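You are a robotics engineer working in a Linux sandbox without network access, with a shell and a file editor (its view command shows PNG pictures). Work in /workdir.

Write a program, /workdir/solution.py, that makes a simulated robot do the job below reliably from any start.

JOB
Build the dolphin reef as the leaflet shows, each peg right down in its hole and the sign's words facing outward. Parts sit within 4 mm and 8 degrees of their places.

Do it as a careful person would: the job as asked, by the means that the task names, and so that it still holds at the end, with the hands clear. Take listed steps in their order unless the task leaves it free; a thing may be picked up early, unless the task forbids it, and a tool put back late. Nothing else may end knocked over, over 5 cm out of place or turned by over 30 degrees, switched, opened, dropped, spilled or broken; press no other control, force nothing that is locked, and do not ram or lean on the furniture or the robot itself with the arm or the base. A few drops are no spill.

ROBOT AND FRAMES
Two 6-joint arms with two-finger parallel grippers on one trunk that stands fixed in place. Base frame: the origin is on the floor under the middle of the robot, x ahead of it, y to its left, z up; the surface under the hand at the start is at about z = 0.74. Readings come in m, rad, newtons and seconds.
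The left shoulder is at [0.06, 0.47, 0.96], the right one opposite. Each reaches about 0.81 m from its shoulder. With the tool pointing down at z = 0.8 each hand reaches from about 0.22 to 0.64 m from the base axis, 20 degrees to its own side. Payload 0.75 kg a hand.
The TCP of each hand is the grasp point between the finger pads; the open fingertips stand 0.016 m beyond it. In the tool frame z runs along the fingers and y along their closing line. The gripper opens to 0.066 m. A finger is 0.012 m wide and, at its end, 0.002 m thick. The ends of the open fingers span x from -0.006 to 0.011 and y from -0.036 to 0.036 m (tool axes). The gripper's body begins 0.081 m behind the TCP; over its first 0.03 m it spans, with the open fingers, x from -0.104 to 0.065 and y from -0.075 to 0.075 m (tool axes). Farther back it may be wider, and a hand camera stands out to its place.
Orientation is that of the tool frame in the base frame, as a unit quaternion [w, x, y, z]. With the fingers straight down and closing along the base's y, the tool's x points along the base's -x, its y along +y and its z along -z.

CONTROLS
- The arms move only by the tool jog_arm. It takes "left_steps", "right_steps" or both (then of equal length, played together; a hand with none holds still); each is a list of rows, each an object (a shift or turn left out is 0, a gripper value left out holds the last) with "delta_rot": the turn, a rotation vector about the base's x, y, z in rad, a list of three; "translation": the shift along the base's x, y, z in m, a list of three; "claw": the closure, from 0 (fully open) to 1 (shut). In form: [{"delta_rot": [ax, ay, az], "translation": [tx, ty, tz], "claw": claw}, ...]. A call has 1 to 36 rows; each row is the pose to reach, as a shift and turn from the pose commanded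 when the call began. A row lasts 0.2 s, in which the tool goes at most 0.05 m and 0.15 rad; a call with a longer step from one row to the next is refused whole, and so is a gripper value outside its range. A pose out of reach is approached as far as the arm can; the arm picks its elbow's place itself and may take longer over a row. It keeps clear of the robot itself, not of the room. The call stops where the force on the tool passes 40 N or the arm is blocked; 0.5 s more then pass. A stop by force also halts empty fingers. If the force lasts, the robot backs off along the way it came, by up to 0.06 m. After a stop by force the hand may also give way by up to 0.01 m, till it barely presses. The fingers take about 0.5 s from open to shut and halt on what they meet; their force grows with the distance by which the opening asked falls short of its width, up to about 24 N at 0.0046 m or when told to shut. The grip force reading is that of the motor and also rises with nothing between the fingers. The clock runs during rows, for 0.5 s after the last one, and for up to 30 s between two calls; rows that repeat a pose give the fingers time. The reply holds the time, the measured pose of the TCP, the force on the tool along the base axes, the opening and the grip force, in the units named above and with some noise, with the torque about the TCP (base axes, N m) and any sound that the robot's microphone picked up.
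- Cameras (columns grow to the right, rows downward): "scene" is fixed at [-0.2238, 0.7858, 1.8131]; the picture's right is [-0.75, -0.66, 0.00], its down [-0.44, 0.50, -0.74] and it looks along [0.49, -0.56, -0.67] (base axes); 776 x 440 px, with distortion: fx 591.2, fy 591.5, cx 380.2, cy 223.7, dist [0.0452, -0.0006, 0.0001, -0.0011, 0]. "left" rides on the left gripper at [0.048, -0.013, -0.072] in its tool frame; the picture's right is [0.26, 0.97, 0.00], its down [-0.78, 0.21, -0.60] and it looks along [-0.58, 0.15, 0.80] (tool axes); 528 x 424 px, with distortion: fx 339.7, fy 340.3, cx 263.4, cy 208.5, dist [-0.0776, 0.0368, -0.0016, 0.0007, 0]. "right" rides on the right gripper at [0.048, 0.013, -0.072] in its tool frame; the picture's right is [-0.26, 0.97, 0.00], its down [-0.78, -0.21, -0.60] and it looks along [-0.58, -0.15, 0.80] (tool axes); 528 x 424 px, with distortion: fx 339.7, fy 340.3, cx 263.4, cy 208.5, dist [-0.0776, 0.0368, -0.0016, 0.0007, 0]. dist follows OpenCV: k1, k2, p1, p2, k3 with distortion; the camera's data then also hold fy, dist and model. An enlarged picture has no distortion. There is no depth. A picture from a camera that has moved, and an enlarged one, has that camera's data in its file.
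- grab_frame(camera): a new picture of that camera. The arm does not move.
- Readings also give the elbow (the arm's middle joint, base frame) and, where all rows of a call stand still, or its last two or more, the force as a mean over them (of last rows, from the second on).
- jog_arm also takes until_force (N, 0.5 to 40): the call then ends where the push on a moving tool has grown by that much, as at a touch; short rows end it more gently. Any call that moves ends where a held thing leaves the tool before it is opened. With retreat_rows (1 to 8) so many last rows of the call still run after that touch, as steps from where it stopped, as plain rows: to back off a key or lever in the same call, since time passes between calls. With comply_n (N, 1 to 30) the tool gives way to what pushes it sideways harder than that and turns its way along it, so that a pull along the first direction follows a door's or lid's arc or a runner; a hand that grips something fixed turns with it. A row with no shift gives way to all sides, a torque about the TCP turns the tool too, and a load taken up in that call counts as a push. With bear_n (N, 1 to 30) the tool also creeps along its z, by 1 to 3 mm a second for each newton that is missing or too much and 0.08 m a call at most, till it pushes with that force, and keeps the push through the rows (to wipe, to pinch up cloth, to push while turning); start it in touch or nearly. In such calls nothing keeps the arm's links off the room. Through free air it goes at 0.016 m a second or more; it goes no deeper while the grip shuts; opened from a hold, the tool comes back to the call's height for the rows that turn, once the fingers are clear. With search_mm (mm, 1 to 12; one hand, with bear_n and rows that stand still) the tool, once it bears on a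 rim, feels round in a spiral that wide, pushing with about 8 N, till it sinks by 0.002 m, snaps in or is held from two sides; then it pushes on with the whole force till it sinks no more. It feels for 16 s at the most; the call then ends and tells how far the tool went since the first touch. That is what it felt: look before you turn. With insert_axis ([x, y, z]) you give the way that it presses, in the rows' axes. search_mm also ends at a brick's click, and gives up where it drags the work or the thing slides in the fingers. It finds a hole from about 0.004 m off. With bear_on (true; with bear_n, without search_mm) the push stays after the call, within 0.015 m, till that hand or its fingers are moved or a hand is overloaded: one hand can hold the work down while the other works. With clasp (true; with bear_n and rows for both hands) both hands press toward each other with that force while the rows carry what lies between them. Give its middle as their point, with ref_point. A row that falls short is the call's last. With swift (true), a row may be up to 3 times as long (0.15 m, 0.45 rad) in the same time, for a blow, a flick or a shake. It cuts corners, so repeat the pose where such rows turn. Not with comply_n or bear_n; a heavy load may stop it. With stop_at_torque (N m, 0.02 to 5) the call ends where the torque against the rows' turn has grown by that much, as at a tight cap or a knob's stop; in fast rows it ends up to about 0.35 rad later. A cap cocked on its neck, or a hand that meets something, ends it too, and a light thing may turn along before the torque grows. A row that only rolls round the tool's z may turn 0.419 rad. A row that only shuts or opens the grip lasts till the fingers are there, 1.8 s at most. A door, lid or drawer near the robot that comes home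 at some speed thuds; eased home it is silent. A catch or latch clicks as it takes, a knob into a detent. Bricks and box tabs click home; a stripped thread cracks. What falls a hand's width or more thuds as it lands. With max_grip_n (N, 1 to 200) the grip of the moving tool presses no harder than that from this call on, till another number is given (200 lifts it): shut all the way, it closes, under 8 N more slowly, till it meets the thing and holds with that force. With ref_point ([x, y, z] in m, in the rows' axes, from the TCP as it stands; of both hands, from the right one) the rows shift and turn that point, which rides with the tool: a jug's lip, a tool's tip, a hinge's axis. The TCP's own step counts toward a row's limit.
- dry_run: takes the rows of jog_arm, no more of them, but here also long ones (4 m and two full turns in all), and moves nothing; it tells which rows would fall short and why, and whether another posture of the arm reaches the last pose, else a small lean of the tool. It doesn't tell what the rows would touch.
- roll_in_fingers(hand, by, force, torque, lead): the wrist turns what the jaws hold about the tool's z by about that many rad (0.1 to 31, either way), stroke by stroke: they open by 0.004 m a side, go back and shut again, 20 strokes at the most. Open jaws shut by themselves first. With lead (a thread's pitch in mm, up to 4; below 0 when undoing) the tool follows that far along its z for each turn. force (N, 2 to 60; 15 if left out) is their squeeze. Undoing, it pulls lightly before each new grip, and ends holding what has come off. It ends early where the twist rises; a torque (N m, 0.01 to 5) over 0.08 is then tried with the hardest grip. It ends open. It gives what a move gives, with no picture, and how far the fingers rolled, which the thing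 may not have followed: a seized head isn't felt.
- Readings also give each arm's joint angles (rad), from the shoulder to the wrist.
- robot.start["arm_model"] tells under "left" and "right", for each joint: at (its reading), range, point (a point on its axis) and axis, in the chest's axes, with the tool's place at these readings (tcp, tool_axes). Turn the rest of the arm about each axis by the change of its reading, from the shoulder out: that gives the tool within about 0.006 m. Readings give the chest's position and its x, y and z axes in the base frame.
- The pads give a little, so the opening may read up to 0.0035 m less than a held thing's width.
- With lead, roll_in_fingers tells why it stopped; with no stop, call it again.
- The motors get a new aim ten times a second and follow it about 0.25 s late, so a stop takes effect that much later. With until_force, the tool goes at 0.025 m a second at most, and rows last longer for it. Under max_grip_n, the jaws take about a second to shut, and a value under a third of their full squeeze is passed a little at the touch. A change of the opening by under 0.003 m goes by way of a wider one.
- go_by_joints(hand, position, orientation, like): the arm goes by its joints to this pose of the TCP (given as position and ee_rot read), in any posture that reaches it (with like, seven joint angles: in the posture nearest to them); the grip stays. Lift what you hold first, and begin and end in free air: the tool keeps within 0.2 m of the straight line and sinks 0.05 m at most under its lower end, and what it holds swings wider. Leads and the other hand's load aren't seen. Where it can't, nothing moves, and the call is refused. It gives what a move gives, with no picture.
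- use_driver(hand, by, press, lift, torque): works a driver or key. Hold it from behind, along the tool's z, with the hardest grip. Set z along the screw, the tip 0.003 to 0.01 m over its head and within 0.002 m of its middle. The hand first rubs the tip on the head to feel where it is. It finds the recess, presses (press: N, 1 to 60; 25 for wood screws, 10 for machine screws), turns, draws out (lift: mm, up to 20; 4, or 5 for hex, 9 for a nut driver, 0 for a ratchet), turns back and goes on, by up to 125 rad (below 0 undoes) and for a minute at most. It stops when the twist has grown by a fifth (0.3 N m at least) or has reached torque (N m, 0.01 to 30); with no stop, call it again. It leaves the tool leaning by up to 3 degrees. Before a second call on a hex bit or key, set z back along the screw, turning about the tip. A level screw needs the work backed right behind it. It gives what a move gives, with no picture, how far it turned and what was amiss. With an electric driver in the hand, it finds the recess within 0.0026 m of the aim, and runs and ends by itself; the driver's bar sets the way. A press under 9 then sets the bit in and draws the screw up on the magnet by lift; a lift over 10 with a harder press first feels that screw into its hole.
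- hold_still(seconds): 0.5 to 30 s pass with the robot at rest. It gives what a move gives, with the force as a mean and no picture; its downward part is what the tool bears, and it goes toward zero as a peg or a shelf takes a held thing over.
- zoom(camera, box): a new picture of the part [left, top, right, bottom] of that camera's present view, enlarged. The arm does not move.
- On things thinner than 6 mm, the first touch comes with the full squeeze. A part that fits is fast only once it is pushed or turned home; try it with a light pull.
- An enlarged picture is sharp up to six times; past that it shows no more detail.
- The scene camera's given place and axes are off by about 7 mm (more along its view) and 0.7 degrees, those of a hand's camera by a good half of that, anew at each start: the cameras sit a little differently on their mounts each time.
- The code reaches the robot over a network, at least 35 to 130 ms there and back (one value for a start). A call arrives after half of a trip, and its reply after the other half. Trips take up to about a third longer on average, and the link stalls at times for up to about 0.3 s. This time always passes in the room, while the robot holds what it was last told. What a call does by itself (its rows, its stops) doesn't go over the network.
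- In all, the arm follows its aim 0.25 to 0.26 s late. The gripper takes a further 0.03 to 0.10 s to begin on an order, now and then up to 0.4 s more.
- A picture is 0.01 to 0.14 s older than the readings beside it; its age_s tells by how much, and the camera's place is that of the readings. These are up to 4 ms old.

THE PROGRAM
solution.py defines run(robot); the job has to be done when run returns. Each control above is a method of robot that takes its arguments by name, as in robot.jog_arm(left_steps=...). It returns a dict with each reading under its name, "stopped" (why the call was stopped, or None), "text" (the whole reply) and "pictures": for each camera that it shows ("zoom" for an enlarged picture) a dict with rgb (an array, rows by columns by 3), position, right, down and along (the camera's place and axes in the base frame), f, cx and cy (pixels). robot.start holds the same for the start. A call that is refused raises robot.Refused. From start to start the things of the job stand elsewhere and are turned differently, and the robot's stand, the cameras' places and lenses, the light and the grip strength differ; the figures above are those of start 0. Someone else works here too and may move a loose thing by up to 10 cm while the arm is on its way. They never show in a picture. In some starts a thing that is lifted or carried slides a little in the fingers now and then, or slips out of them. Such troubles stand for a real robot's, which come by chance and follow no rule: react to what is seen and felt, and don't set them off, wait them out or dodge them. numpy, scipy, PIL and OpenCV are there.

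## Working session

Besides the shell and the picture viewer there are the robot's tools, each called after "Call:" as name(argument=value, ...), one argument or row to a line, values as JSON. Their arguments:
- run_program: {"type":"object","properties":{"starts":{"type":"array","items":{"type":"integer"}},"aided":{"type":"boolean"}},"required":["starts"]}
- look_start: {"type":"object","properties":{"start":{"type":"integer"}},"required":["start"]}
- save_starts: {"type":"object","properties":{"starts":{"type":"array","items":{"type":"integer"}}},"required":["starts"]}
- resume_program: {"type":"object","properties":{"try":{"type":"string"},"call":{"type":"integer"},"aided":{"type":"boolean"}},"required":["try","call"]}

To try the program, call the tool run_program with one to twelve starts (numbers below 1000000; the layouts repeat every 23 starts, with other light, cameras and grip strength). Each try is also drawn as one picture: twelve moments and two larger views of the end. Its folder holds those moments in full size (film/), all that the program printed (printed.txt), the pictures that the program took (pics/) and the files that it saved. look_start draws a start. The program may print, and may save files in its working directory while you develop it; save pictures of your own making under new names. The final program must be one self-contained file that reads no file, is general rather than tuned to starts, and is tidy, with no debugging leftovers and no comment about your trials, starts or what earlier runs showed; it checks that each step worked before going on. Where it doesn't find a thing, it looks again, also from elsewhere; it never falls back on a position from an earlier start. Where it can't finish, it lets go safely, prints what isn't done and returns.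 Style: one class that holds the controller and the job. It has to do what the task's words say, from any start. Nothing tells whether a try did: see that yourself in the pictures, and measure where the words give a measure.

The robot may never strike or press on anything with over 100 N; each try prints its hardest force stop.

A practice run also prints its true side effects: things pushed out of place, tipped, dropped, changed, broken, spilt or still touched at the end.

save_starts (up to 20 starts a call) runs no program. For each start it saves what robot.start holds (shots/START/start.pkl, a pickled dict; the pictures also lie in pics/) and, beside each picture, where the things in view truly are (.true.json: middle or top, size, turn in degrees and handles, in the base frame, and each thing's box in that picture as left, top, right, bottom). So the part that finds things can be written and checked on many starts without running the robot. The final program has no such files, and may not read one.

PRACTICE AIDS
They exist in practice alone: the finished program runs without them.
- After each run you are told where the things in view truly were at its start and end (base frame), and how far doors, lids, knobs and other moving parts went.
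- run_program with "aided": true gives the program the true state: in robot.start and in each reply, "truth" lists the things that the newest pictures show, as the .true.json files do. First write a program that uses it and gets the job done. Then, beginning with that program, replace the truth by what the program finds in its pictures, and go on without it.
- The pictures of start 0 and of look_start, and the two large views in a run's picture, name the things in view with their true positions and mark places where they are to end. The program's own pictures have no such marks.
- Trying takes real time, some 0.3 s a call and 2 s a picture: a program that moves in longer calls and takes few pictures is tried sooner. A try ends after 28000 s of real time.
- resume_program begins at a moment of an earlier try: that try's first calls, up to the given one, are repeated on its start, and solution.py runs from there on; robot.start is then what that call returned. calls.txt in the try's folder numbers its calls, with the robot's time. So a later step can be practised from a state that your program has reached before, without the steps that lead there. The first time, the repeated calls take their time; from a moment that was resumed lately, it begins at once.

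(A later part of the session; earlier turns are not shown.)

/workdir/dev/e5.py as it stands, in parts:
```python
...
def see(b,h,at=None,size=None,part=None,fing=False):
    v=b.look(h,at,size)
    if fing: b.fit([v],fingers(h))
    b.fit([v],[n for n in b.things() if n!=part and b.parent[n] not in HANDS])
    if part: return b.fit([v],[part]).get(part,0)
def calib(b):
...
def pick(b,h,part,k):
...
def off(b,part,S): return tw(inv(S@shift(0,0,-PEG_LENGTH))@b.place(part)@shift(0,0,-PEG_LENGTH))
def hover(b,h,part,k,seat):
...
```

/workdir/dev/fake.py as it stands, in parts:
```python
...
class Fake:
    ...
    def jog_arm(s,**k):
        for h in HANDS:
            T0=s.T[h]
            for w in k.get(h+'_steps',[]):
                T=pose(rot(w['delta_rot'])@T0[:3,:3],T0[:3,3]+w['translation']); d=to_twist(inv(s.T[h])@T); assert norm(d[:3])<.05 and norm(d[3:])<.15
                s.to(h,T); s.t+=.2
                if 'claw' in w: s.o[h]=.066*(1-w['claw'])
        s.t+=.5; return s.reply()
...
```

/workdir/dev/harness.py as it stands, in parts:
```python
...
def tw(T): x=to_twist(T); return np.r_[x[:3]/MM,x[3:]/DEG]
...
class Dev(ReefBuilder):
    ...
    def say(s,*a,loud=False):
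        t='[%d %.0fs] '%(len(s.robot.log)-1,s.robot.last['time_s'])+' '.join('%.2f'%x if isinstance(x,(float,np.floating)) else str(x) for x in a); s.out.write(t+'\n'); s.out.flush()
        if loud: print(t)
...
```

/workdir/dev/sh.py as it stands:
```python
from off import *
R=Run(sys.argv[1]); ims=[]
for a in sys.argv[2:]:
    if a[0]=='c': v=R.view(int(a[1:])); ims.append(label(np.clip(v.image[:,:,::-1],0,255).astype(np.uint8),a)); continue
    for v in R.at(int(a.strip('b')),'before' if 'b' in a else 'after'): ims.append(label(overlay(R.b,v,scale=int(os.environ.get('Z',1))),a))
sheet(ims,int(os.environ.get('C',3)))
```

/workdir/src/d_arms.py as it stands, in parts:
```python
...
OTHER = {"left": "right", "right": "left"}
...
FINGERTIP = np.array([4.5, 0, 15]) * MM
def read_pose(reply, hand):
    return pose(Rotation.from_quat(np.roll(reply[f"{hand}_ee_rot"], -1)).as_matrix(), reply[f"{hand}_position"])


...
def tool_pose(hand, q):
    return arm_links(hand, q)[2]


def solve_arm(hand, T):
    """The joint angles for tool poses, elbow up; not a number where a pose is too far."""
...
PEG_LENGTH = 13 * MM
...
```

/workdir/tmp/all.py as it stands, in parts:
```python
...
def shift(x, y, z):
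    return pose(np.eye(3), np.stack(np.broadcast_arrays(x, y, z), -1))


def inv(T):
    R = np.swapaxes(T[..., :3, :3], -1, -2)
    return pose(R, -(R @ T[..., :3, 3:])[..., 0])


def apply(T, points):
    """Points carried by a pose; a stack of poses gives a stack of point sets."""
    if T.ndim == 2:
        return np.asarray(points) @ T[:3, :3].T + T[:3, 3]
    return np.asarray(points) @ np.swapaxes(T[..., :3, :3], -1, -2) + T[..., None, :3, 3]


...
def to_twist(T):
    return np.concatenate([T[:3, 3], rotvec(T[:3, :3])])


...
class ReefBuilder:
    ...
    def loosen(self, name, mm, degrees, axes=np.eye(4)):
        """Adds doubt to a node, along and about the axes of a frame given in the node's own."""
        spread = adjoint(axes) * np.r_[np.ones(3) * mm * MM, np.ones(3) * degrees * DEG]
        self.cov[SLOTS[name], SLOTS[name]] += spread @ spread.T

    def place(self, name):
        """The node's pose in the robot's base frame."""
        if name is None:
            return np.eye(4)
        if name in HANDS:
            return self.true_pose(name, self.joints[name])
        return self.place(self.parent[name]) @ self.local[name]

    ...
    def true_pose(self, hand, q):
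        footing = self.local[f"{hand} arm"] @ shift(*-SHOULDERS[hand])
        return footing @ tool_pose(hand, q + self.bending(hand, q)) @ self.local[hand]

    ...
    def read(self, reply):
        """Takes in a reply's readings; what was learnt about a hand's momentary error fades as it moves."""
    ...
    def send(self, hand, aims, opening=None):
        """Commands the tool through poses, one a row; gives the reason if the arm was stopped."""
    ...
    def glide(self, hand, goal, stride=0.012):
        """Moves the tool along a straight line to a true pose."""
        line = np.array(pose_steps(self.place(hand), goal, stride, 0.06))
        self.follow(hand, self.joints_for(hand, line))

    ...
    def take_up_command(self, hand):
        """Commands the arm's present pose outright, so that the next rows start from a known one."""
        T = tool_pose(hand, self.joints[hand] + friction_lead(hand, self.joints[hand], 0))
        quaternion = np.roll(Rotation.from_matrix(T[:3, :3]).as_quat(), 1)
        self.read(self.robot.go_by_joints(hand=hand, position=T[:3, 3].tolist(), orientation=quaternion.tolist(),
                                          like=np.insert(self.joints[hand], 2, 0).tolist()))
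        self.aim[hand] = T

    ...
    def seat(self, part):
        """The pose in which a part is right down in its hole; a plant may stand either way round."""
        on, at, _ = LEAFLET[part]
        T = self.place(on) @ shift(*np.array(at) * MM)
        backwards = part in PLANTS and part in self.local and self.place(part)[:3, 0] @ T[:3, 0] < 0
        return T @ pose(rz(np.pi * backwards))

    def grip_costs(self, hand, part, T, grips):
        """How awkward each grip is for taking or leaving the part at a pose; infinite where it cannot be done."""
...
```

Call:
run_program(
  starts=[12,10],
  aided=true,
)

```text
start 12: the program ran to its end; ended at 229 s after 128 calls; force stops 0; side effects: none; picture: runs/009_start12/film.png
truly, at the start (base frame, m): orange coral middle [0.443, 0.279, 0.779], turned -86.0 degrees; pink coral middle [0.45, 0.179, 0.774], turned -86.0 degrees; green seaweed middle [0.507, 0.412, 0.781], turned 76.0 degrees; tall wave middle [0.409, 0.411, 0.809], turned -37.0 degrees; medium wave middle [0.702, 0.33, 0.792], turned 101.0 degrees; short wave middle [0.677, 0.156, 0.775], turned -72.0 degrees; pegged turtle middle [0.478, -0.504, 0.759], turned 112.0 degrees; title sign middle [0.525, -0.371, 0.766], turned -83.0 degrees; large leaping dolphin middle [0.705, -0.399, 0.804], turned -83.0 degrees; medium leaping dolphin middle [0.615, -0.359, 0.802], turned -83.0 degrees; small leaping dolphin middle [0.629, -0.488, 0.798], turned -83.0 degrees; reef base middle [0.548, -0.058, 0.761], turned -90.0 degrees; drying board middle [0.532, 0.236, 0.75], turned -86.0 degrees
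truly, at the end (base frame, m): orange coral middle [0.443, 0.279, 0.779], turned -86.0 degrees; pink coral middle [0.45, 0.179, 0.774], turned -86.0 degrees; green seaweed middle [0.541, 0.075, 0.81], turned -90.0 degrees; tall wave middle [0.409, 0.411, 0.809], turned -37.0 degrees; medium wave middle [0.702, 0.33, 0.792], turned 101.0 degrees; short wave middle [0.677, 0.156, 0.775], turned -72.0 degrees; pegged turtle middle [0.499, 0.006, 0.788], turned -89.0 degrees; title sign middle [0.479, -0.095, 0.788], turned -90.0 degrees; large leaping dolphin middle [0.705, -0.399, 0.804], turned -83.0 degrees; medium leaping dolphin middle [0.614, -0.359, 0.802], turned -83.0 degrees; reef base middle [0.548, -0.058, 0.761], turned -90.0 degrees; drying board middle [0.532, 0.236, 0.75], turned -86.0 degrees; leaflet middle [0.817, -0.068, 0.873], turned -92.0 degrees; drying board middle [0.616, -0.419, 0.764], turned -83.0 degrees
[17 40s] seaweed left 0.72 [ 0.8  0.  -0.6] [ 0.  0. 20.]
[25 55s] seaweed closed 11.50 12.00 29.00
[37 83s] hover [-0.5 -1.2 14.4 -0.2  0.2  0.1] in hand [ 0.6 -0.1 -2.4  0.3 -0.1 -0.1]
[41 88s]  peck 0 2 [-0.3 -0.  14.3] -> [-0.3 -0.2  6.3  0.1  0.2 -0.1] [-7.4, 4.1, 5.8]
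[43 88s] after peck [-0.3 -0.2  5.8 -0.   0.1 -0.2] slip [ 0.3  0.   0.3  0.1  0.1 -0.1]
[44 91s] down [ 0.3  0.3 -0.2 -0.1 -0.2  0. ]
[46 91s] after down [ 0.2  0.3 -0.  -0.1 -0.2 -0.1] slip [-0.1  0.   0.1 -0.  -0.  -0. ]
[52 98s] end [0.1 0.3 0.1 0.1 0.1 0.1]
[52 98s] short wave no direct plan
[52 98s] sign right 0.36 [-0.3  0.  -0.9] [ 0.  0. 14.]
[62 122s] sign closed 7.00 8.00 29.10
[73 140s] hover [ 1.5  0.6 16.7  0.1 -0.2  0.4] in hand [-0.5 -0.2  0.8  0.1 -0.5 -0.2]
[79 149s]  peck 0 4 [ 0.4 -0.3 15. ] -> [ 0.3 -0.4  6.4 -0.2 -0.1  0.1] [-0.9, -0.3, 4.6]
[81 149s] after peck [ 0.4 -0.5  6.3 -0.3  0.2  0.1] slip [ 0.1 -0.   0.2 -0.1 -0.3 -0.1]
[82 152s] down [ 0.3  0.3 -0.1  0.2 -0.1  0.3]
[84 152s] after down [ 0.1  0.   0.2  0.1 -0.1  0.4] slip [-0.   0.  -0.1  0.   0.1 -0. ]
[90 159s] end [-0.2  0.   0.2 -0.1 -0.1  0.3]
[90 159s] turtle right 2.89 [-0.6  0.  -0.8] [-4.1  0.  11.4]
[102 188s] turtle closed 34.40 36.00 29.00
[113 213s] hover [-0.3 -0.1 16.7  0.2  0.2  0.1] in hand [-1.3  0.   0.1 -0.5 -0.2 -0.3]
[117 219s]  peck 0 2 [ 0.2  0.1 14.7] -> [ 0.6  0.2  6.3 -0.1 -0.1  0. ] [1.8, 0.7, 4.8]
[119 219s] after peck [ 0.3  0.3  5.7 -0.3  0.7 -0.2] slip [ 0.2  0.   0.2 -0.1 -0.8  0.4]
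[120 221s] down [-0.4  0.7 -0.3  0.3 -0.2 -0.4]
[122 221s] after down [-0.1  0.4 -0.2 -0.1 -1.5 -0.6] slip [ 0.1 -0.1  0.1 -0.1  1.3  0.5]
[128 229s] end [-0.5  0.2 -0.2 -0.  -0.2  0.8]
[128 229s] small dolphin no direct plan
real 264 s, cpu 19 s

start 10: the program ran to its end; ended at 263 s after 161 calls; force stops 0; side effects: none; picture: runs/009_start10/film.png
truly, at the start (base frame, m): orange coral middle [0.454, 0.3, 0.779], turned -90.0 degrees; pink coral middle [0.454, 0.2, 0.774], turned -90.0 degrees; green seaweed middle [0.507, 0.421, 0.781], turned 131.0 degrees; tall wave middle [0.673, 0.348, 0.809], turned 91.0 degrees; medium wave middle [0.4, 0.142, 0.792], turned 102.0 degrees; short wave middle [0.364, 0.331, 0.775], turned -77.0 degrees; pegged turtle middle [0.338, -0.031, 0.759], turned 117.0 degrees; title sign middle [0.418, -0.346, 0.766], turned -98.0 degrees; large leaping dolphin middle [0.585, -0.417, 0.804], turned -98.0 degrees; medium leaping dolphin middle [0.508, -0.356, 0.802], turned -98.0 degrees; reef base middle [0.548, -0.058, 0.761], turned -90.0 degrees; drying board middle [0.494, -0.415, 0.764], turned -98.0 degrees
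truly, at the end (base frame, m): orange coral middle [0.454, 0.3, 0.779], turned -90.0 degrees; pink coral middle [0.454, 0.2, 0.774], turned -90.0 degrees; green seaweed middle [0.541, 0.075, 0.81], turned -90.0 degrees; tall wave middle [0.673, 0.348, 0.809], turned 91.0 degrees; medium wave middle [0.4, 0.142, 0.792], turned 102.0 degrees; short wave middle [0.364, 0.331, 0.775], turned -77.0 degrees; pegged turtle middle [0.504, -0.001, 0.796], turned -92.0 degrees; title sign middle [0.479, -0.095, 0.788], turned -90.0 degrees; large leaping dolphin middle [0.585, -0.418, 0.804], turned -98.0 degrees; medium leaping dolphin middle [0.507, -0.357, 0.802], turned -98.0 degrees; small leaping dolphin middle [0.49, -0.485, 0.798], turned -98.0 degrees; reef base middle [0.548, -0.058, 0.761], turned -90.0 degrees; leaflet middle [0.795, 0.012, 0.873], turned -83.0 degrees; drying board middle [0.539, 0.25, 0.75], turned -90.0 degrees; drying board middle [0.494, -0.415, 0.764], turned -98.0 degrees
[17 39s] seaweed left 1.29 [ 0.5  0.  -0.9] [ 0.  0. 20.]
[26 55s] seaweed closed 11.50 12.00 32.60
[38 80s] hover [-1.2  0.4 15.5  0.1  0.3  0. ] in hand [-0.4 -0.1  1.5  0.1  0.5  0. ]
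[44 88s]  peck 0 4 [ 0.2  1.2 16.4] -> [ 0.7  0.7 11.7  0.  -0.4  0.1] [10.0, -3.2, 10.8]
[46 91s]  peck 1 0 [-0.1 -0.2 13.7] -> [-0.2 -0.1  6.2 -0.   0.2  0.2] [-0.6, -0.4, 3.9]
[48 91s] after peck [-0.3 -0.1  6.  -0.3  0.6  0.3] slip [ 0.2  0.  -0.1  0.1  0.5 -0.2]
[49 94s] down [ 0.8  0.8 -0.5 -0.3 -0.5  0.1]
[51 94s] after down [ 0.1  0.7 -0.1 -0.4  0.2  0.1] slip [ 0.  -0.  -0.   0.1  0.6 -0. ]
[57 100s] end [-0.3  0.4  0.1  0.  -0.   0.3]
[57 100s] short wave no direct plan
[57 100s] sign right 0.71 [-0.2  0.  -1. ] [ 0.  0. 14.]
[67 121s] sign closed 6.80 8.00 32.90
[78 140s] hover [-0.3 -0.2 17.4 -0.4  0.   0. ] in hand [-0.6 -0.2 -0.3  0.6 -0.2 -0.2]
[84 148s]  peck 0 4 [ 1.1  0.4 15.3] -> [ 0.3 -0.3  7.  -0.  -0.  -0.3] [2.2, 1.4, 5.3]
[86 148s] after peck [ 0.1 -0.3  6.9  0.1  0.1 -0.2] slip [ 0.1 -0.1  0.   0.2 -0.1 -0.1]
[87 151s] down [-0.4  0.3 -0.1 -0.1  0.1  0.4]
[89 151s] after down [-0.5  0.3  0.1  0.  -0.   0.1] slip [-0.   0.  -0.2  0.1  0.1  0.1]
[95 158s] end [-0.5  0.1  0.1 -0.  -0.1 -0. ]
[95 158s] turtle right 3.16 [-0.5  0.  -0.9] [-3.5  0.  11. ]
[107 186s] turtle closed 34.40 36.00 32.80
[118 209s] hover [ 0.7 -0.6 16.6 -0.2 -0.2  0.1] in hand [-0.3  0.   0.7 -0.3  0.2 -0.3]
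[120 212s]  peck 0 0 [-0.2 -0.4 15. ] -> [-2.7  1.2 13.6  0.4  0.8  0.1] [7.0, 5.6, 8.5]
[123 216s]  peck 1 1 [ 0.   0.5 14.5] -> [-2.9  1.5 13.1  0.4  1.  -0.1] [5.4, 4.1, 7.5]
[129 224s]  peck 2 4 [ 0.1  0.7 15.4] -> [-1.   0.7 13.   0.3  0.5  0.2] [-15.2, -14.0, 6.6]
[132 228s]  peck 3 1 [ 0.5 -0.3 16. ] -> [-1.1  0.3 12.9  0.   0.4  0. ] [-11.1, -10.9, 6.7]
[135 233s]  peck 4 1 [ 0.4 -0.4 13.9] -> [-0.5  0.1 12.8  0.   0.2  0.1] [-13.7, -12.7, 7.8]
[141 240s]  peck 5 4 [-0.1  0.6 15. ] -> [-0.6  0.5 12.7 -0.1  0.3 -0.3] [-6.5, -6.9, 6.8]
[144 244s]  peck 6 1 [-0.3  0.1 14.7] -> [-0.6  1.7 12.7  0.5  0.2  0.2] [-6.1, -6.9, 8.3]
[150 252s]  peck 7 4 [ 0.2  0.4 15.2] -> [-1.8  0.4 12.7  0.2  0.7  0.2] [-9.8, -7.9, 8.8]
[152 252s] after peck [-1.8  0.4 12.9  0.1  0.6  0.2] slip [ 0. -0. -0. -0.  0. -0.]
[153 256s] down [-4.7  5.6 11.8  1.4  1.4 -0.2]
[155 256s] after down [-4.6  5.2 11.8  1.4  1.5 -0.1] slip [ 0. -0. -0. -0. -0. -0.]
[161 263s] end [-4.6  5.8 12.2  1.6  1.5 -0.2]
[161 263s] small dolphin no direct plan
real 325 s, cpu 20 s
```

```bash
cd /workdir && cut -c1-230 runs/009_start10/dev.txt | head -52; ./py dev/sh.py 009_start10 1 12 14 17 20 26
```

```text
[7 14s]   fit#0 scene base 0.84 [  6.6   0.2 -11.5   0.    0.2  -0.5] 0.1s
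[7 14s]   fit#1 scene seaweed 0.68 [ 0.9 -1.5  1.7 -0.  -0.1 -0.1]; orange coral 0.68 [-1.1  0.5  1.5 -0.   0.1 -0. ]; short wave 0.74 ; tall wave 0.83 ; sign 0.47 ; turtle 0.61 ; small dolphin 0.60 ; medium dolphin 0.53 ; large d
[9 20s]   fit#2 left camera left finger -1 0.84 [-7.4  0.5  3.4  0.1 -0.   0.1]; left finger +1 0.79 [-7.5  0.5  3.5  0.1 -0.   0.1] 0.2s
[9 20s]   fit#3 left camera medium dolphin 0.49 [-3.6  4.7  1.6 -2.9 -1.   2. ]; large dolphin 0.55 [-6.6  6.4 -1.8 -2.9 -1.   2. ]; base 0.84 ; coral board 0.76 ; dolphin board 0.61  0.4s
[11 23s]   fit#4 left camera left finger -1 0.84 [ 0.  0. -0.  0. -0.  0.]; left finger +1 0.80 [-0.  0.  0.  0. -0.  0.] 0.1s
[11 23s]   fit#5 left camera seaweed 0.70 [-0.2 -1.8  0.4 -0.1  0.1  0.1]; pink coral 0.56 [-0.8  1.8  0.2  0.1  0.   0.1]; orange coral 0.73 ; tall wave 0.72 ; base 0.67 ; coral board 0.78  0.2s
[14 31s]   fit#6 right camera right finger -1 0.81 [-7.3 -2.6  6.1 -0.3  0.   0.1]; right finger +1 0.73 [-7.4 -2.6  5.8 -0.3  0.   0.1] 0.1s
[14 31s]   fit#7 right camera pink coral 0.37 [-6.8  0.9 12.2  0.4  1.8 -0.1]; medium wave 0.73 [ 7.5 -2.7 10.  -0.8 -1.6 -0.1]; tall wave 0.36 ; base 0.81 ; coral board 0.76  0.4s
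[16 36s]   fit#8 right camera right finger -1 0.74 [-0.  -0.   0.1 -0.1  0.  -0. ]; right finger +1 0.78 [-0.  -0.   0.  -0.1  0.  -0. ] 0.0s
[16 36s]   fit#9 right camera sign 0.63 [-0.3 -1.2  0.1 -0.   0.  -0.2]; small dolphin 0.52 [ 0.3 -1.6 -0.  -0.   0.  -0.3]; medium dolphin 0.55 ; large dolphin 0.61 ; dolphin board 0.55  0.2s
[17 39s] seaweed left 1.29 [ 0.5  0.  -0.9] [ 0.  0. 20.]
[20 48s] pre [ 0.6  0.4  0.1  0.2 -0.3  0.1]
[21 48s]   fit#10 left camera left finger -1 0.80 [ 0. -0. -0.  0.  0.  0.]; left finger +1 0.51 [ 0. -0. -0.  0.  0.  0.] 0.0s
[21 48s]   fit#11 left camera orange coral 0.81 [ 3.3  1.8  0.2 -0.  -0.3  0.1]; short wave 0.74 [ 3.7  0.9  0.1 -0.1 -0.3  0.2]; coral board 0.63  0.1s
[21 48s]   fit#12 left camera seaweed 0.71 [-0.8 -1.1  0.6 -0.   0.  -0. ] 0.0s
[23 51s] mid [-0.5 -0.6 -1.5 -0.4 -0.2  0.2]
[24 53s] at [-0.6  0.4 -1.1 -0.1 -0.1 -0.3]
[25 53s]   fit#13 left camera  0.0s
[25 53s]   fit#14 left camera seaweed 0.67 [-0.2  0.2 -0.2 -0.1 -0.1 -0.2] 0.0s
[26 55s] seaweed closed 11.50 12.00 32.60
[28 57s]   fit#15 left camera left finger -1 0.53 [-0.  -0.1  0.  -0.  -0.  -0. ]; left finger +1 0.68 [-0. -0. -0. -0. -0. -0.] 0.0s
[28 57s]   fit#16 left camera  0.0s
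[28 57s]   fit#17 left camera seaweed 0.65 [ 0.3  0.   0.   0.  -0.4  0.2] 0.1s
[33 78s]   fit#18 right camera base 0.78 [ 1.3 -0.6 -2.6 -0.  -0.3  0. ]; coral board 0.64 [ 1.4 -0.6 -4.2 -0.  -0.3  0. ] 0.2s
[34 78s]   fit#19 right camera base 0.80 [ 0.1  0.  -0.1  0.1  0.   0. ]; coral board 0.66 [0.1 0.1 0.1 0.1 0.  0. ] 0.0s
[34 78s]   fit#20 right camera seaweed 0.66 [-0.3 -0.1  0.5  0.   0.1  0.1] 0.1s
[35 78s]   fit#21 left camera base 0.82 [-0.6  0.4 -0.4 -0.1  0.1  0. ] 0.1s
[35 78s]   fit#22 left camera seaweed 0.55 [ 0.  0.  0.  0.  0. -0.] 0.0s
[35 78s] hover [-2.3 -1.8 30.8 -0.3  0.4  0.1] in hand [-0.3 -0.1  1.4  0.   0.5  0. ]
[37 80s]   fit#23 right camera base 0.74 [-0.1 -0.1 -0.2 -0.   0.   0. ]; coral board 0.66 [-0.1 -0.2  0.  -0.   0.   0. ] 0.1s
[37 80s]   fit#24 right camera seaweed 0.58 [-0.3  0.1  0.   0.  -0.   0. ] 0.0s
[38 80s]   fit#25 left camera base 0.72 [-0.2 -0.1  0.   0.  -0.  -0. ] 0.1s
[38 80s]   fit#26 left camera seaweed 0.55 [ 0.  0.  0. -0.  0. -0.] 0.0s
[38 80s] hover [-1.2  0.4 15.5  0.1  0.3  0. ] in hand [-0.4 -0.1  1.5  0.1  0.5  0. ]
[39 81s]  align [-0.4  0.8 12.7  0.2  0.1 -0. ]
[40 83s]  align [ 0.3  0.9 15.4  0.2 -0.1 -0.1]
[41 84s]  align [-1.6 -1.2 12.8 -0.2  0.3  0. ]
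[42 85s]  align [-0.8 -1.1 13.5 -0.2  0.2  0. ]
[43 86s]  align [ 0.2  1.2 16.4  0.3 -0.  -0.1]
[44 88s]  peck 0 4 [ 0.2  1.2 16.4] -> [ 0.7  0.7 11.7  0.  -0.4  0.1] [10.0, -3.2, 10.8]
[45 89s]  align [-0.1 -0.2 13.7 -0.1  0.3  0.1]
[46 91s]  peck 1 0 [-0.1 -0.2 13.7] -> [-0.2 -0.1  6.2 -0.   0.2  0.2] [-0.6, -0.4, 3.9]
[47 91s]   fit#27 left camera base 0.65 [-0.5 -0.1  0.1  0.1  0.  -0. ] 0.2s
[47 91s]   fit#28 left camera seaweed 0.56 [-0.4 -0.1  0.  -0.3  1.  -0. ] 0.1s
[48 91s]   fit#29 right camera base 0.72 [-0.1  0.2  0.1  0.   0.   0. ]; coral board 0.68 [-0.1 -0.   0.2  0.   0.   0. ] 0.1s
[48 91s]   fit#30 right camera seaweed 0.59 [-0.1  0.1 -0.1  0.1 -0.6  0.1] 0.1s
[48 91s] after peck [-0.3 -0.1  6.  -0.3  0.6  0.3] slip [ 0.2  0.  -0.1  0.1  0.5 -0.2]
[49 94s] down [ 0.8  0.8 -0.5 -0.3 -0.5  0.1]
[50 94s]   fit#31 left camera base 0.62 [ 0.5 -0.  -0.2  0.  -0.  -0.1] 0.1s
[50 94s]   fit#32 left camera seaweed 0.58 [-0.5 -0.1  0.1 -0.2  1.2  0. ] 0.1s
[51 94s]   fit#33 right camera base 0.73 [ 0.1 -0.1 -0.  -0.  -0.  -0. ]; coral board 0.65 [ 0.1  0.1 -0.1 -0.  -0.  -0. ] 0.1s
[51 94s]   fit#34 right camera seaweed 0.58 [ 0.4  0.2  0.1  0.1 -0.5 -0.1] 0.1s
```

View /workdir/tmp/m.png

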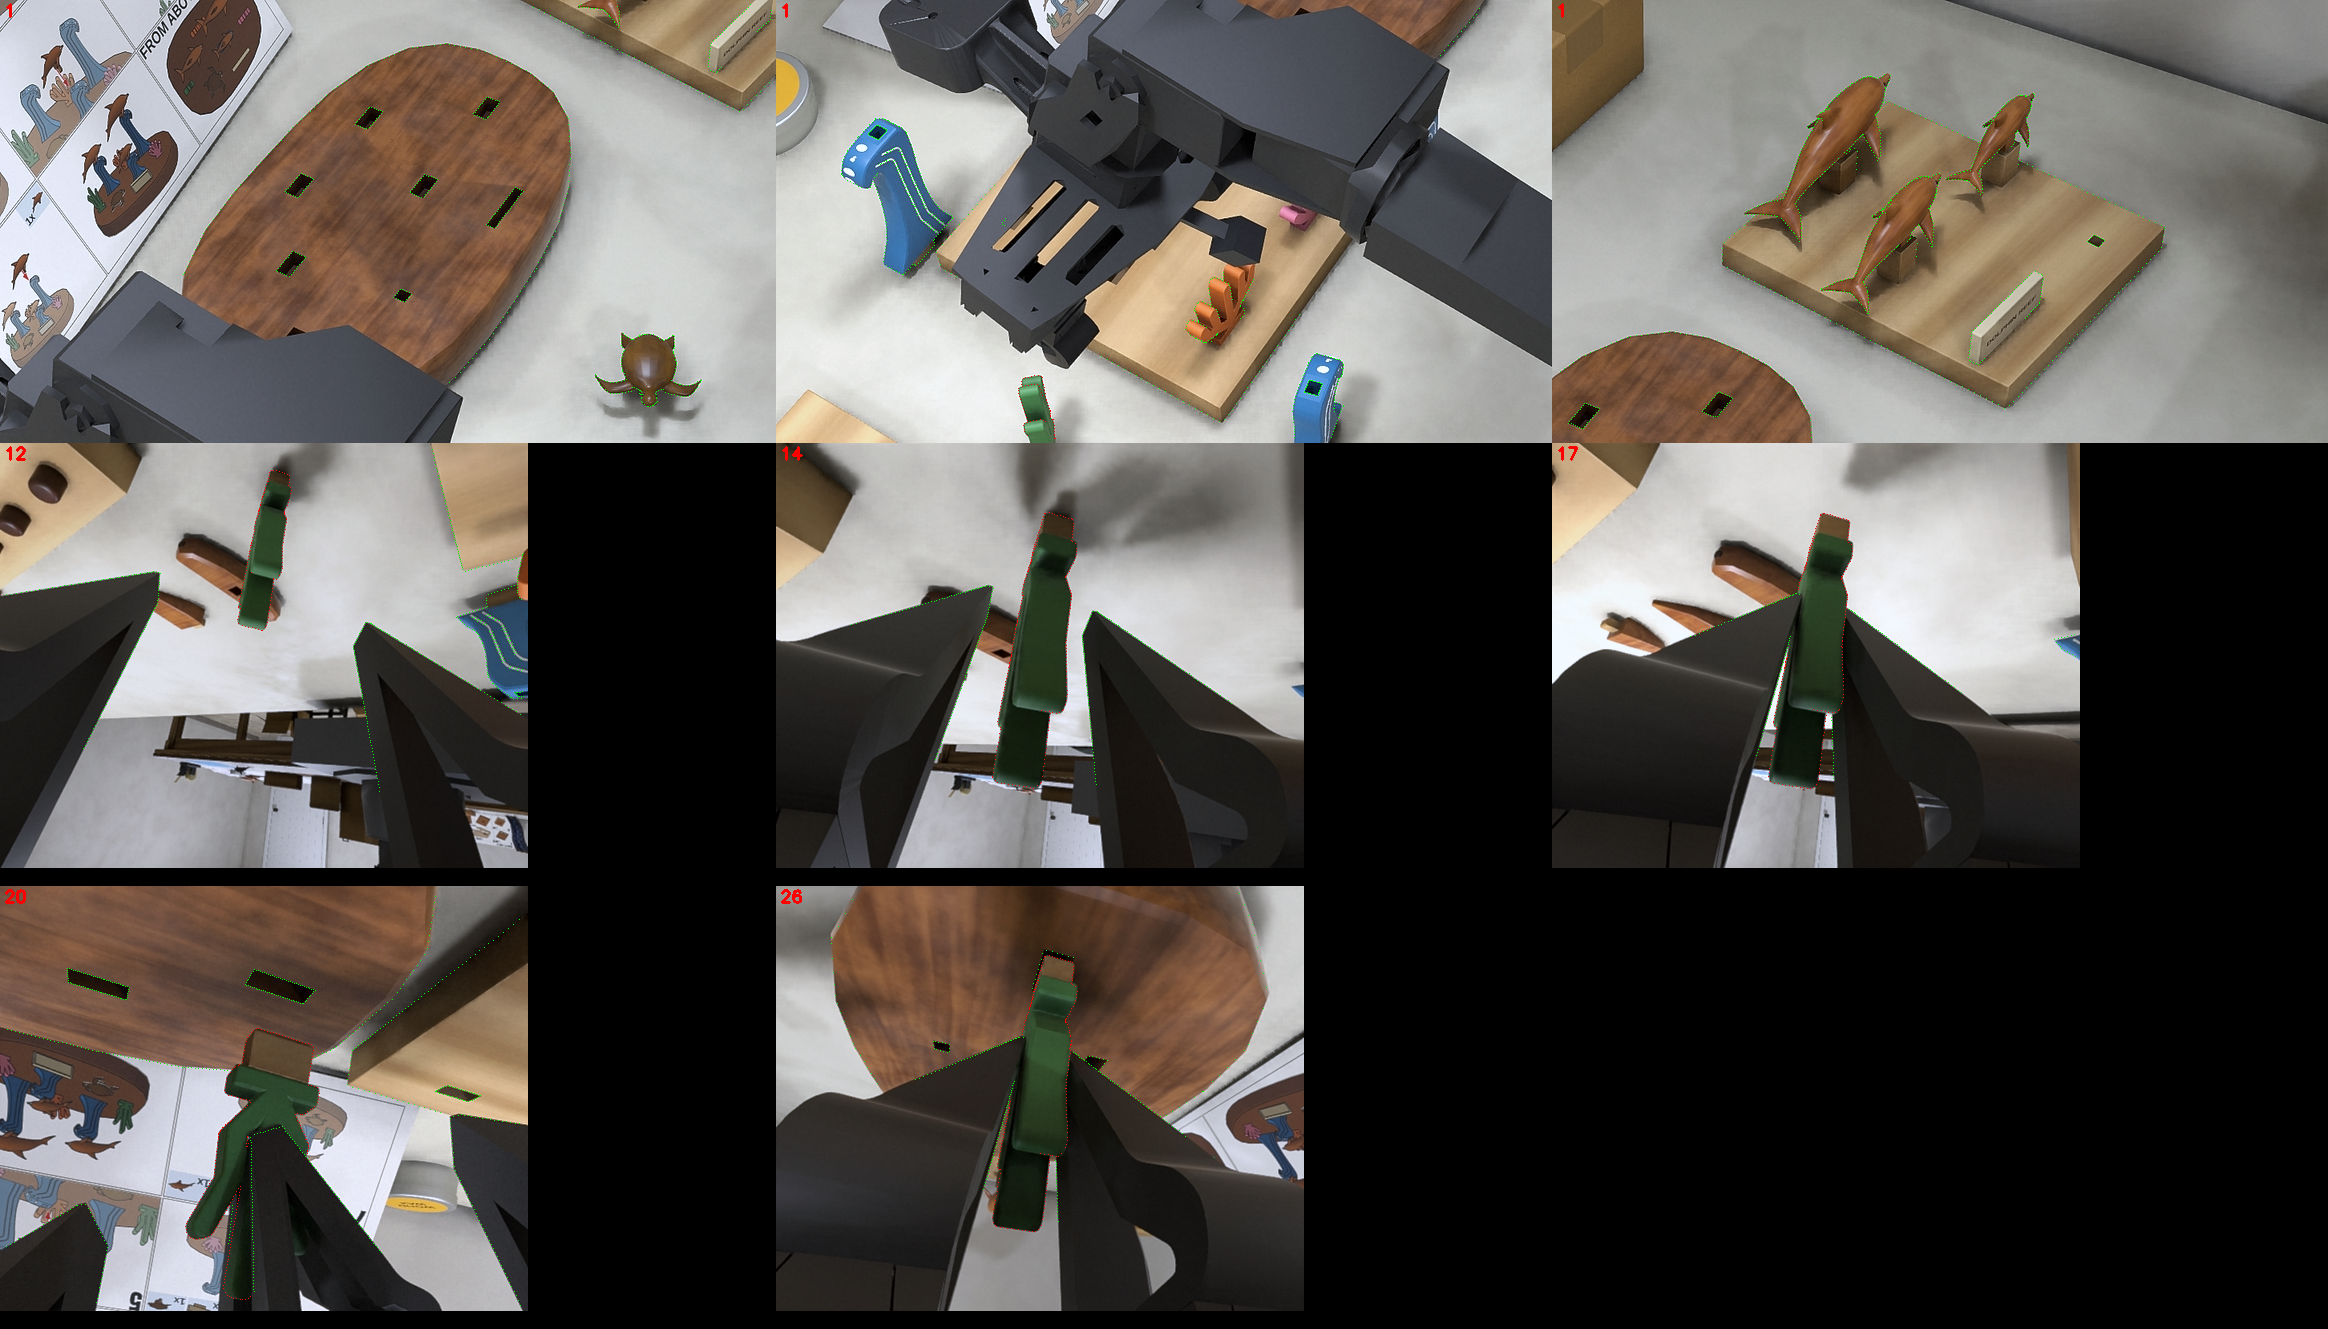

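```bash
cd /workdir && cat > dev/e6.py <<'E'
def jac(b,h,part,S):
    q=b.joints[h]; f=lambda q:to_twist(inv(S@shift(0,0,-PEG_LENGTH))@b.true_pose(h,q)@b.local[part]@shift(0,0,-PEG_LENGTH))
    return f(q),np.array([(f(q+1e-4*e)-f(q))/1e-4 for e in np.eye(6)]).T
def steer(b,h,part,S,gain=0.7,rows=2):
    e,J=jac(b,h,part,S); W=np.array([1,1,0,0.02,0.02,0.03]); free=[0,3,4,5]
    dq=np.zeros(6); dq[free]=np.linalg.lstsq(J[:,free]*W[:,None],-e*W,rcond=None)[0]
    b.send(h,[tool_pose(h,solve_arm(h,b.aim[h])+gain*dq)]*rows)
def main(b):
    calib(b)
    for part in ('turtle',):
        g=b.grips[part]; h='right'; c=b.grip_costs(h,part,b.place(part),g)+b.grip_costs(h,part,b.seat(part),g)+g.costs+g.poses[:,2,0]; k=c.argmin(); seat=lambda:b.seat(part)
        b.say(part,h,c.min(),g.poses[k][:3,2],apply(g.poses[k],FINGERTIP)*1000,loud=True)
        pick(b,h,part,k); tool=hover(b,h,part,k,seat); G=g.poses[k]; E=lambda:off(b,part,seat())
        def check(t):
            b.loosen(part,0.5,2,G@shift(*FINGERTIP)); b.loosen(h,1,0.3); L=b.local[part]; see(b,h,part=part); see(b,OTHER[h],apply(seat(),[0,0,0.03]),0.13,part)
            b.say(t,off(b,part,seat()),'slip',tw(inv(shift(*FINGERTIP))@b.local[part]@inv(L)@shift(*FINGERTIP)),loud=True)
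        b.glide(h,tool(0.02))
        for name,f in (('hold',lambda:b.read(b.robot.hold_still(seconds=0.5))),('1row',lambda:b.send(h,[b.aim[h]])),('5row',lambda:b.send(h,[b.aim[h]]*5))):
            X=[]
            for i in range(10): f(); X.append(E()); b.say(name,X[-1],(b.joints[h]*1000)%100)
            b.say(name,np.std(X,0)*10,loud=True)
        for method in ('steer','search'):
            res=[]
            for trial in range(8):
                b.glide(h,tool(0.016),0.004); t0=b.robot.last['time_s']; e0=E(); b.say(method,trial,e0); r0=time.time()
                if method=='steer':
                    b.glide(h,tool(0.005),0.003); b.say('  touch',E())
                    for i in range(14):
                        if E()[2]<10.5: break
                        steer(b,h,part,seat()); b.say('  steer',E(),b.robot.last[h+'_force'])
                    res.append('%d/%.0f(%.1f,%.1f)'%(i,E()[2],*E()[:2]))
                else:
                    r=b.robot.jog_arm(right_steps=[{}]*3,bear_n=8,search_mm=4,insert_axis=[0,0,-1]); b.read(r); b.say('  ',E(),r['stopped'],r['text'][:200].replace('\n',' '),'...',r['text'][-300:].replace('\n',' '))
                    res.append('%.0fs,%.0fr/%.0f(%.1f,%.1f)'%(r['time_s']-t0,time.time()-r0,E()[2],*E()[:2]))
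                    b.aim[h]=read_pose(r,h)
                b.glide(h,tool(0.03),0.005); b.say('  out',E())
                if method=='search': b.take_up_command(h)
            b.say(method,*res,loud=True); check('check')
E
./mk e5 e6
```

```text
1333 solution.py
```

Call:
run_program(
  starts=[10,9],
  aided=true,
)

```text
start 10: the program ran to its end; ended at 342 s after 156 calls; force stops 0; side effects: reef turtle is still touched; picture: runs/010_start10/film.png
truly, at the start (base frame, m): orange coral middle [0.454, 0.3, 0.779], turned -90.0 degrees; pink coral middle [0.454, 0.2, 0.774], turned -90.0 degrees; green seaweed middle [0.507, 0.421, 0.781], turned 131.0 degrees; tall wave middle [0.673, 0.348, 0.809], turned 91.0 degrees; medium wave middle [0.4, 0.142, 0.792], turned 102.0 degrees; short wave middle [0.364, 0.331, 0.775], turned -77.0 degrees; pegged turtle middle [0.338, -0.031, 0.759], turned 117.0 degrees; title sign middle [0.418, -0.346, 0.766], turned -98.0 degrees; large leaping dolphin middle [0.585, -0.417, 0.804], turned -98.0 degrees; medium leaping dolphin middle [0.508, -0.356, 0.802], turned -98.0 degrees; reef base middle [0.548, -0.058, 0.761], turned -90.0 degrees; drying board middle [0.494, -0.415, 0.764], turned -98.0 degrees
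truly, at the end (base frame, m): orange coral middle [0.454, 0.3, 0.779], turned -90.0 degrees; pink coral middle [0.454, 0.2, 0.774], turned -90.0 degrees; green seaweed middle [0.507, 0.421, 0.781], turned 131.0 degrees; tall wave middle [0.673, 0.348, 0.809], turned 91.0 degrees; medium wave middle [0.4, 0.142, 0.792], turned 102.0 degrees; short wave middle [0.364, 0.331, 0.775], turned -77.0 degrees; pegged turtle middle [0.492, 0.01, 0.821], turned -78.0 degrees; title sign middle [0.418, -0.346, 0.766], turned -98.0 degrees; large leaping dolphin middle [0.585, -0.417, 0.804], turned -98.0 degrees; medium leaping dolphin middle [0.508, -0.356, 0.802], turned -98.0 degrees; reef base middle [0.548, -0.058, 0.761], turned -90.0 degrees; drying board middle [0.539, 0.25, 0.75], turned -90.0 degrees; leaflet middle [0.795, 0.012, 0.873], turned -83.0 degrees; drying board middle [0.494, -0.415, 0.764], turned -98.0 degrees
[17 39s] turtle right 3.35 [-0.5  0.  -0.9] [-3.5  0.  11. ]
[27 55s] turtle closed 34.40 36.00 32.60
[38 78s] hover [ 1.7 -1.  13.9 -0.4 -0.4  0.2] in hand [ 0.7 -0.  -0.8 -0.   0.3 -0. ]
[49 90s] hold [ 3.4  3.  13.5  1.1  1.   0.5]
[59 98s] 1row [0.6 1.  6.7 0.4 0.4 0.3]
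[69 113s] 5row [ 2.   2.2 10.6  0.9  0.9  0.3]
[120 180s] steer 13/11(-2.2,-2.0) 11/10(-0.6,0.6) 2/10(-0.9,0.5) 0/10(-0.8,0.1) 0/10(-1.5,0.9) 0/10(-1.3,3.7) 0/10(-0.5,0.5) 0/10(0.6,0.0)
[122 180s] check [ 0.7  0.8 29.7  0.1 -0.5 -0.1] slip [-0. -0.  0. -0.  0. -0.]
[154 341s] search 10s,11r/9(-9.5,-6.7) 6s,7r/4(5.0,-1.9) 18s,29r/2(-1.0,1.2) 18s,27r/2(-0.9,0.9) 18s,29r/2(-0.4,1.7) 18s,30r/2(-3.2,3.8) 18s,28r/2(-0.2,2.0) 18s,28r/2(-4.3,5.7)
[156 341s] check [ 2.7 -1.4 22.4 -0.6 -1.1  0.4] slip [-0. -0.  0.  0.  0.  0.]
real 433 s, cpu 12 s

start 9: the program ran to its end; ended at 322 s after 129 calls; force stops 0; side effects: reef turtle is still touched; picture: runs/010_start9/film.png
truly, at the start (base frame, m): orange coral middle [0.433, 0.285, 0.779], turned -91.0 degrees; pink coral middle [0.431, 0.184, 0.774], turned -91.0 degrees; green seaweed middle [0.302, 0.276, 0.781], turned 87.0 degrees; tall wave middle [0.708, 0.31, 0.809], turned 175.0 degrees; medium wave middle [0.476, 0.411, 0.792], turned -127.0 degrees; short wave middle [0.681, 0.242, 0.775], turned -92.0 degrees; pegged turtle middle [0.343, -0.122, 0.759], turned 157.0 degrees; title sign middle [0.461, -0.375, 0.766], turned -80.0 degrees; large leaping dolphin middle [0.642, -0.393, 0.804], turned -80.0 degrees; medium leaping dolphin middle [0.55, -0.358, 0.802], turned -80.0 degrees; small leaping dolphin middle [0.571, -0.486, 0.798], turned -80.0 degrees; reef base middle [0.548, -0.058, 0.761], turned -90.0 degrees; drying board middle [0.517, 0.233, 0.75], turned -91.0 degrees
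truly, at the end (base frame, m): orange coral middle [0.433, 0.285, 0.779], turned -91.0 degrees; pink coral middle [0.431, 0.184, 0.774], turned -91.0 degrees; green seaweed middle [0.302, 0.276, 0.781], turned 87.0 degrees; tall wave middle [0.708, 0.31, 0.809], turned 175.0 degrees; medium wave middle [0.476, 0.411, 0.792], turned -127.0 degrees; short wave middle [0.681, 0.242, 0.775], turned -92.0 degrees; pegged turtle middle [0.502, -0.007, 0.83], turned -90.0 degrees; title sign middle [0.461, -0.375, 0.766], turned -80.0 degrees; large leaping dolphin middle [0.642, -0.393, 0.804], turned -80.0 degrees; medium leaping dolphin middle [0.55, -0.358, 0.802], turned -80.0 degrees; small leaping dolphin middle [0.571, -0.486, 0.798], turned -80.0 degrees; reef base middle [0.548, -0.058, 0.761], turned -90.0 degrees; drying board middle [0.517, 0.233, 0.75], turned -91.0 degrees; leaflet middle [0.791, -0.043, 0.873], turned -89.0 degrees; drying board middle [0.555, -0.418, 0.764], turned -80.0 degrees
[17 41s] turtle right 1.14 [-0.6  0.  -0.8] [-4.1  0.  11.4]
[26 56s] turtle closed 34.70 36.00 23.40
[37 78s] hover [ 2.4 -1.5 13.2 -0.2 -0.2  0.3] in hand [ 0.8  0.1  0.6 -0.1  0.2  0.3]
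[48 91s] hold [ 5.5  2.6 16.4  1.3  0.8  0.6]
[58 98s] 1row [2.4 1.4 8.4 1.  0.4 0.6]
[68 114s] 5row [ 2.5  1.  11.4  0.7  0.7  0.3]
[93 159s] steer 0/5(-0.5,-0.1) 0/4(0.8,-0.2) 1/9(-3.9,0.5) 0/5(0.6,-0.0) 0/5(0.0,0.5) 0/9(-2.5,0.7) 0/5(1.6,-0.2) 0/6(-0.2,0.0)
[95 159s] check [-1.7  0.9 30.1  0.8  5.6  0.3] slip [-0.6 -0.2 -0.1  0.4 -5.8 -0.6]
[127 322s] search 4s,3r/7(-6.8,1.0) 11s,10r/0(7.6,-1.0) 12s,13r/-6(-13.5,-13.5) 19s,27r/-6(-2.2,-0.7) 19s,28r/-6(-2.0,-2.1) 19s,27r/-6(-2.6,-1.2) 19s,28r/-6(-1.4,1.3) 19s,28r/-6(-5.1,4.4)
[129 322s] check [ 7.6  3.  24.8  0.6 -1.1  0.6] slip [-0. -0.  0. -0.  0. -0.]
real 378 s, cpu 12 s
```

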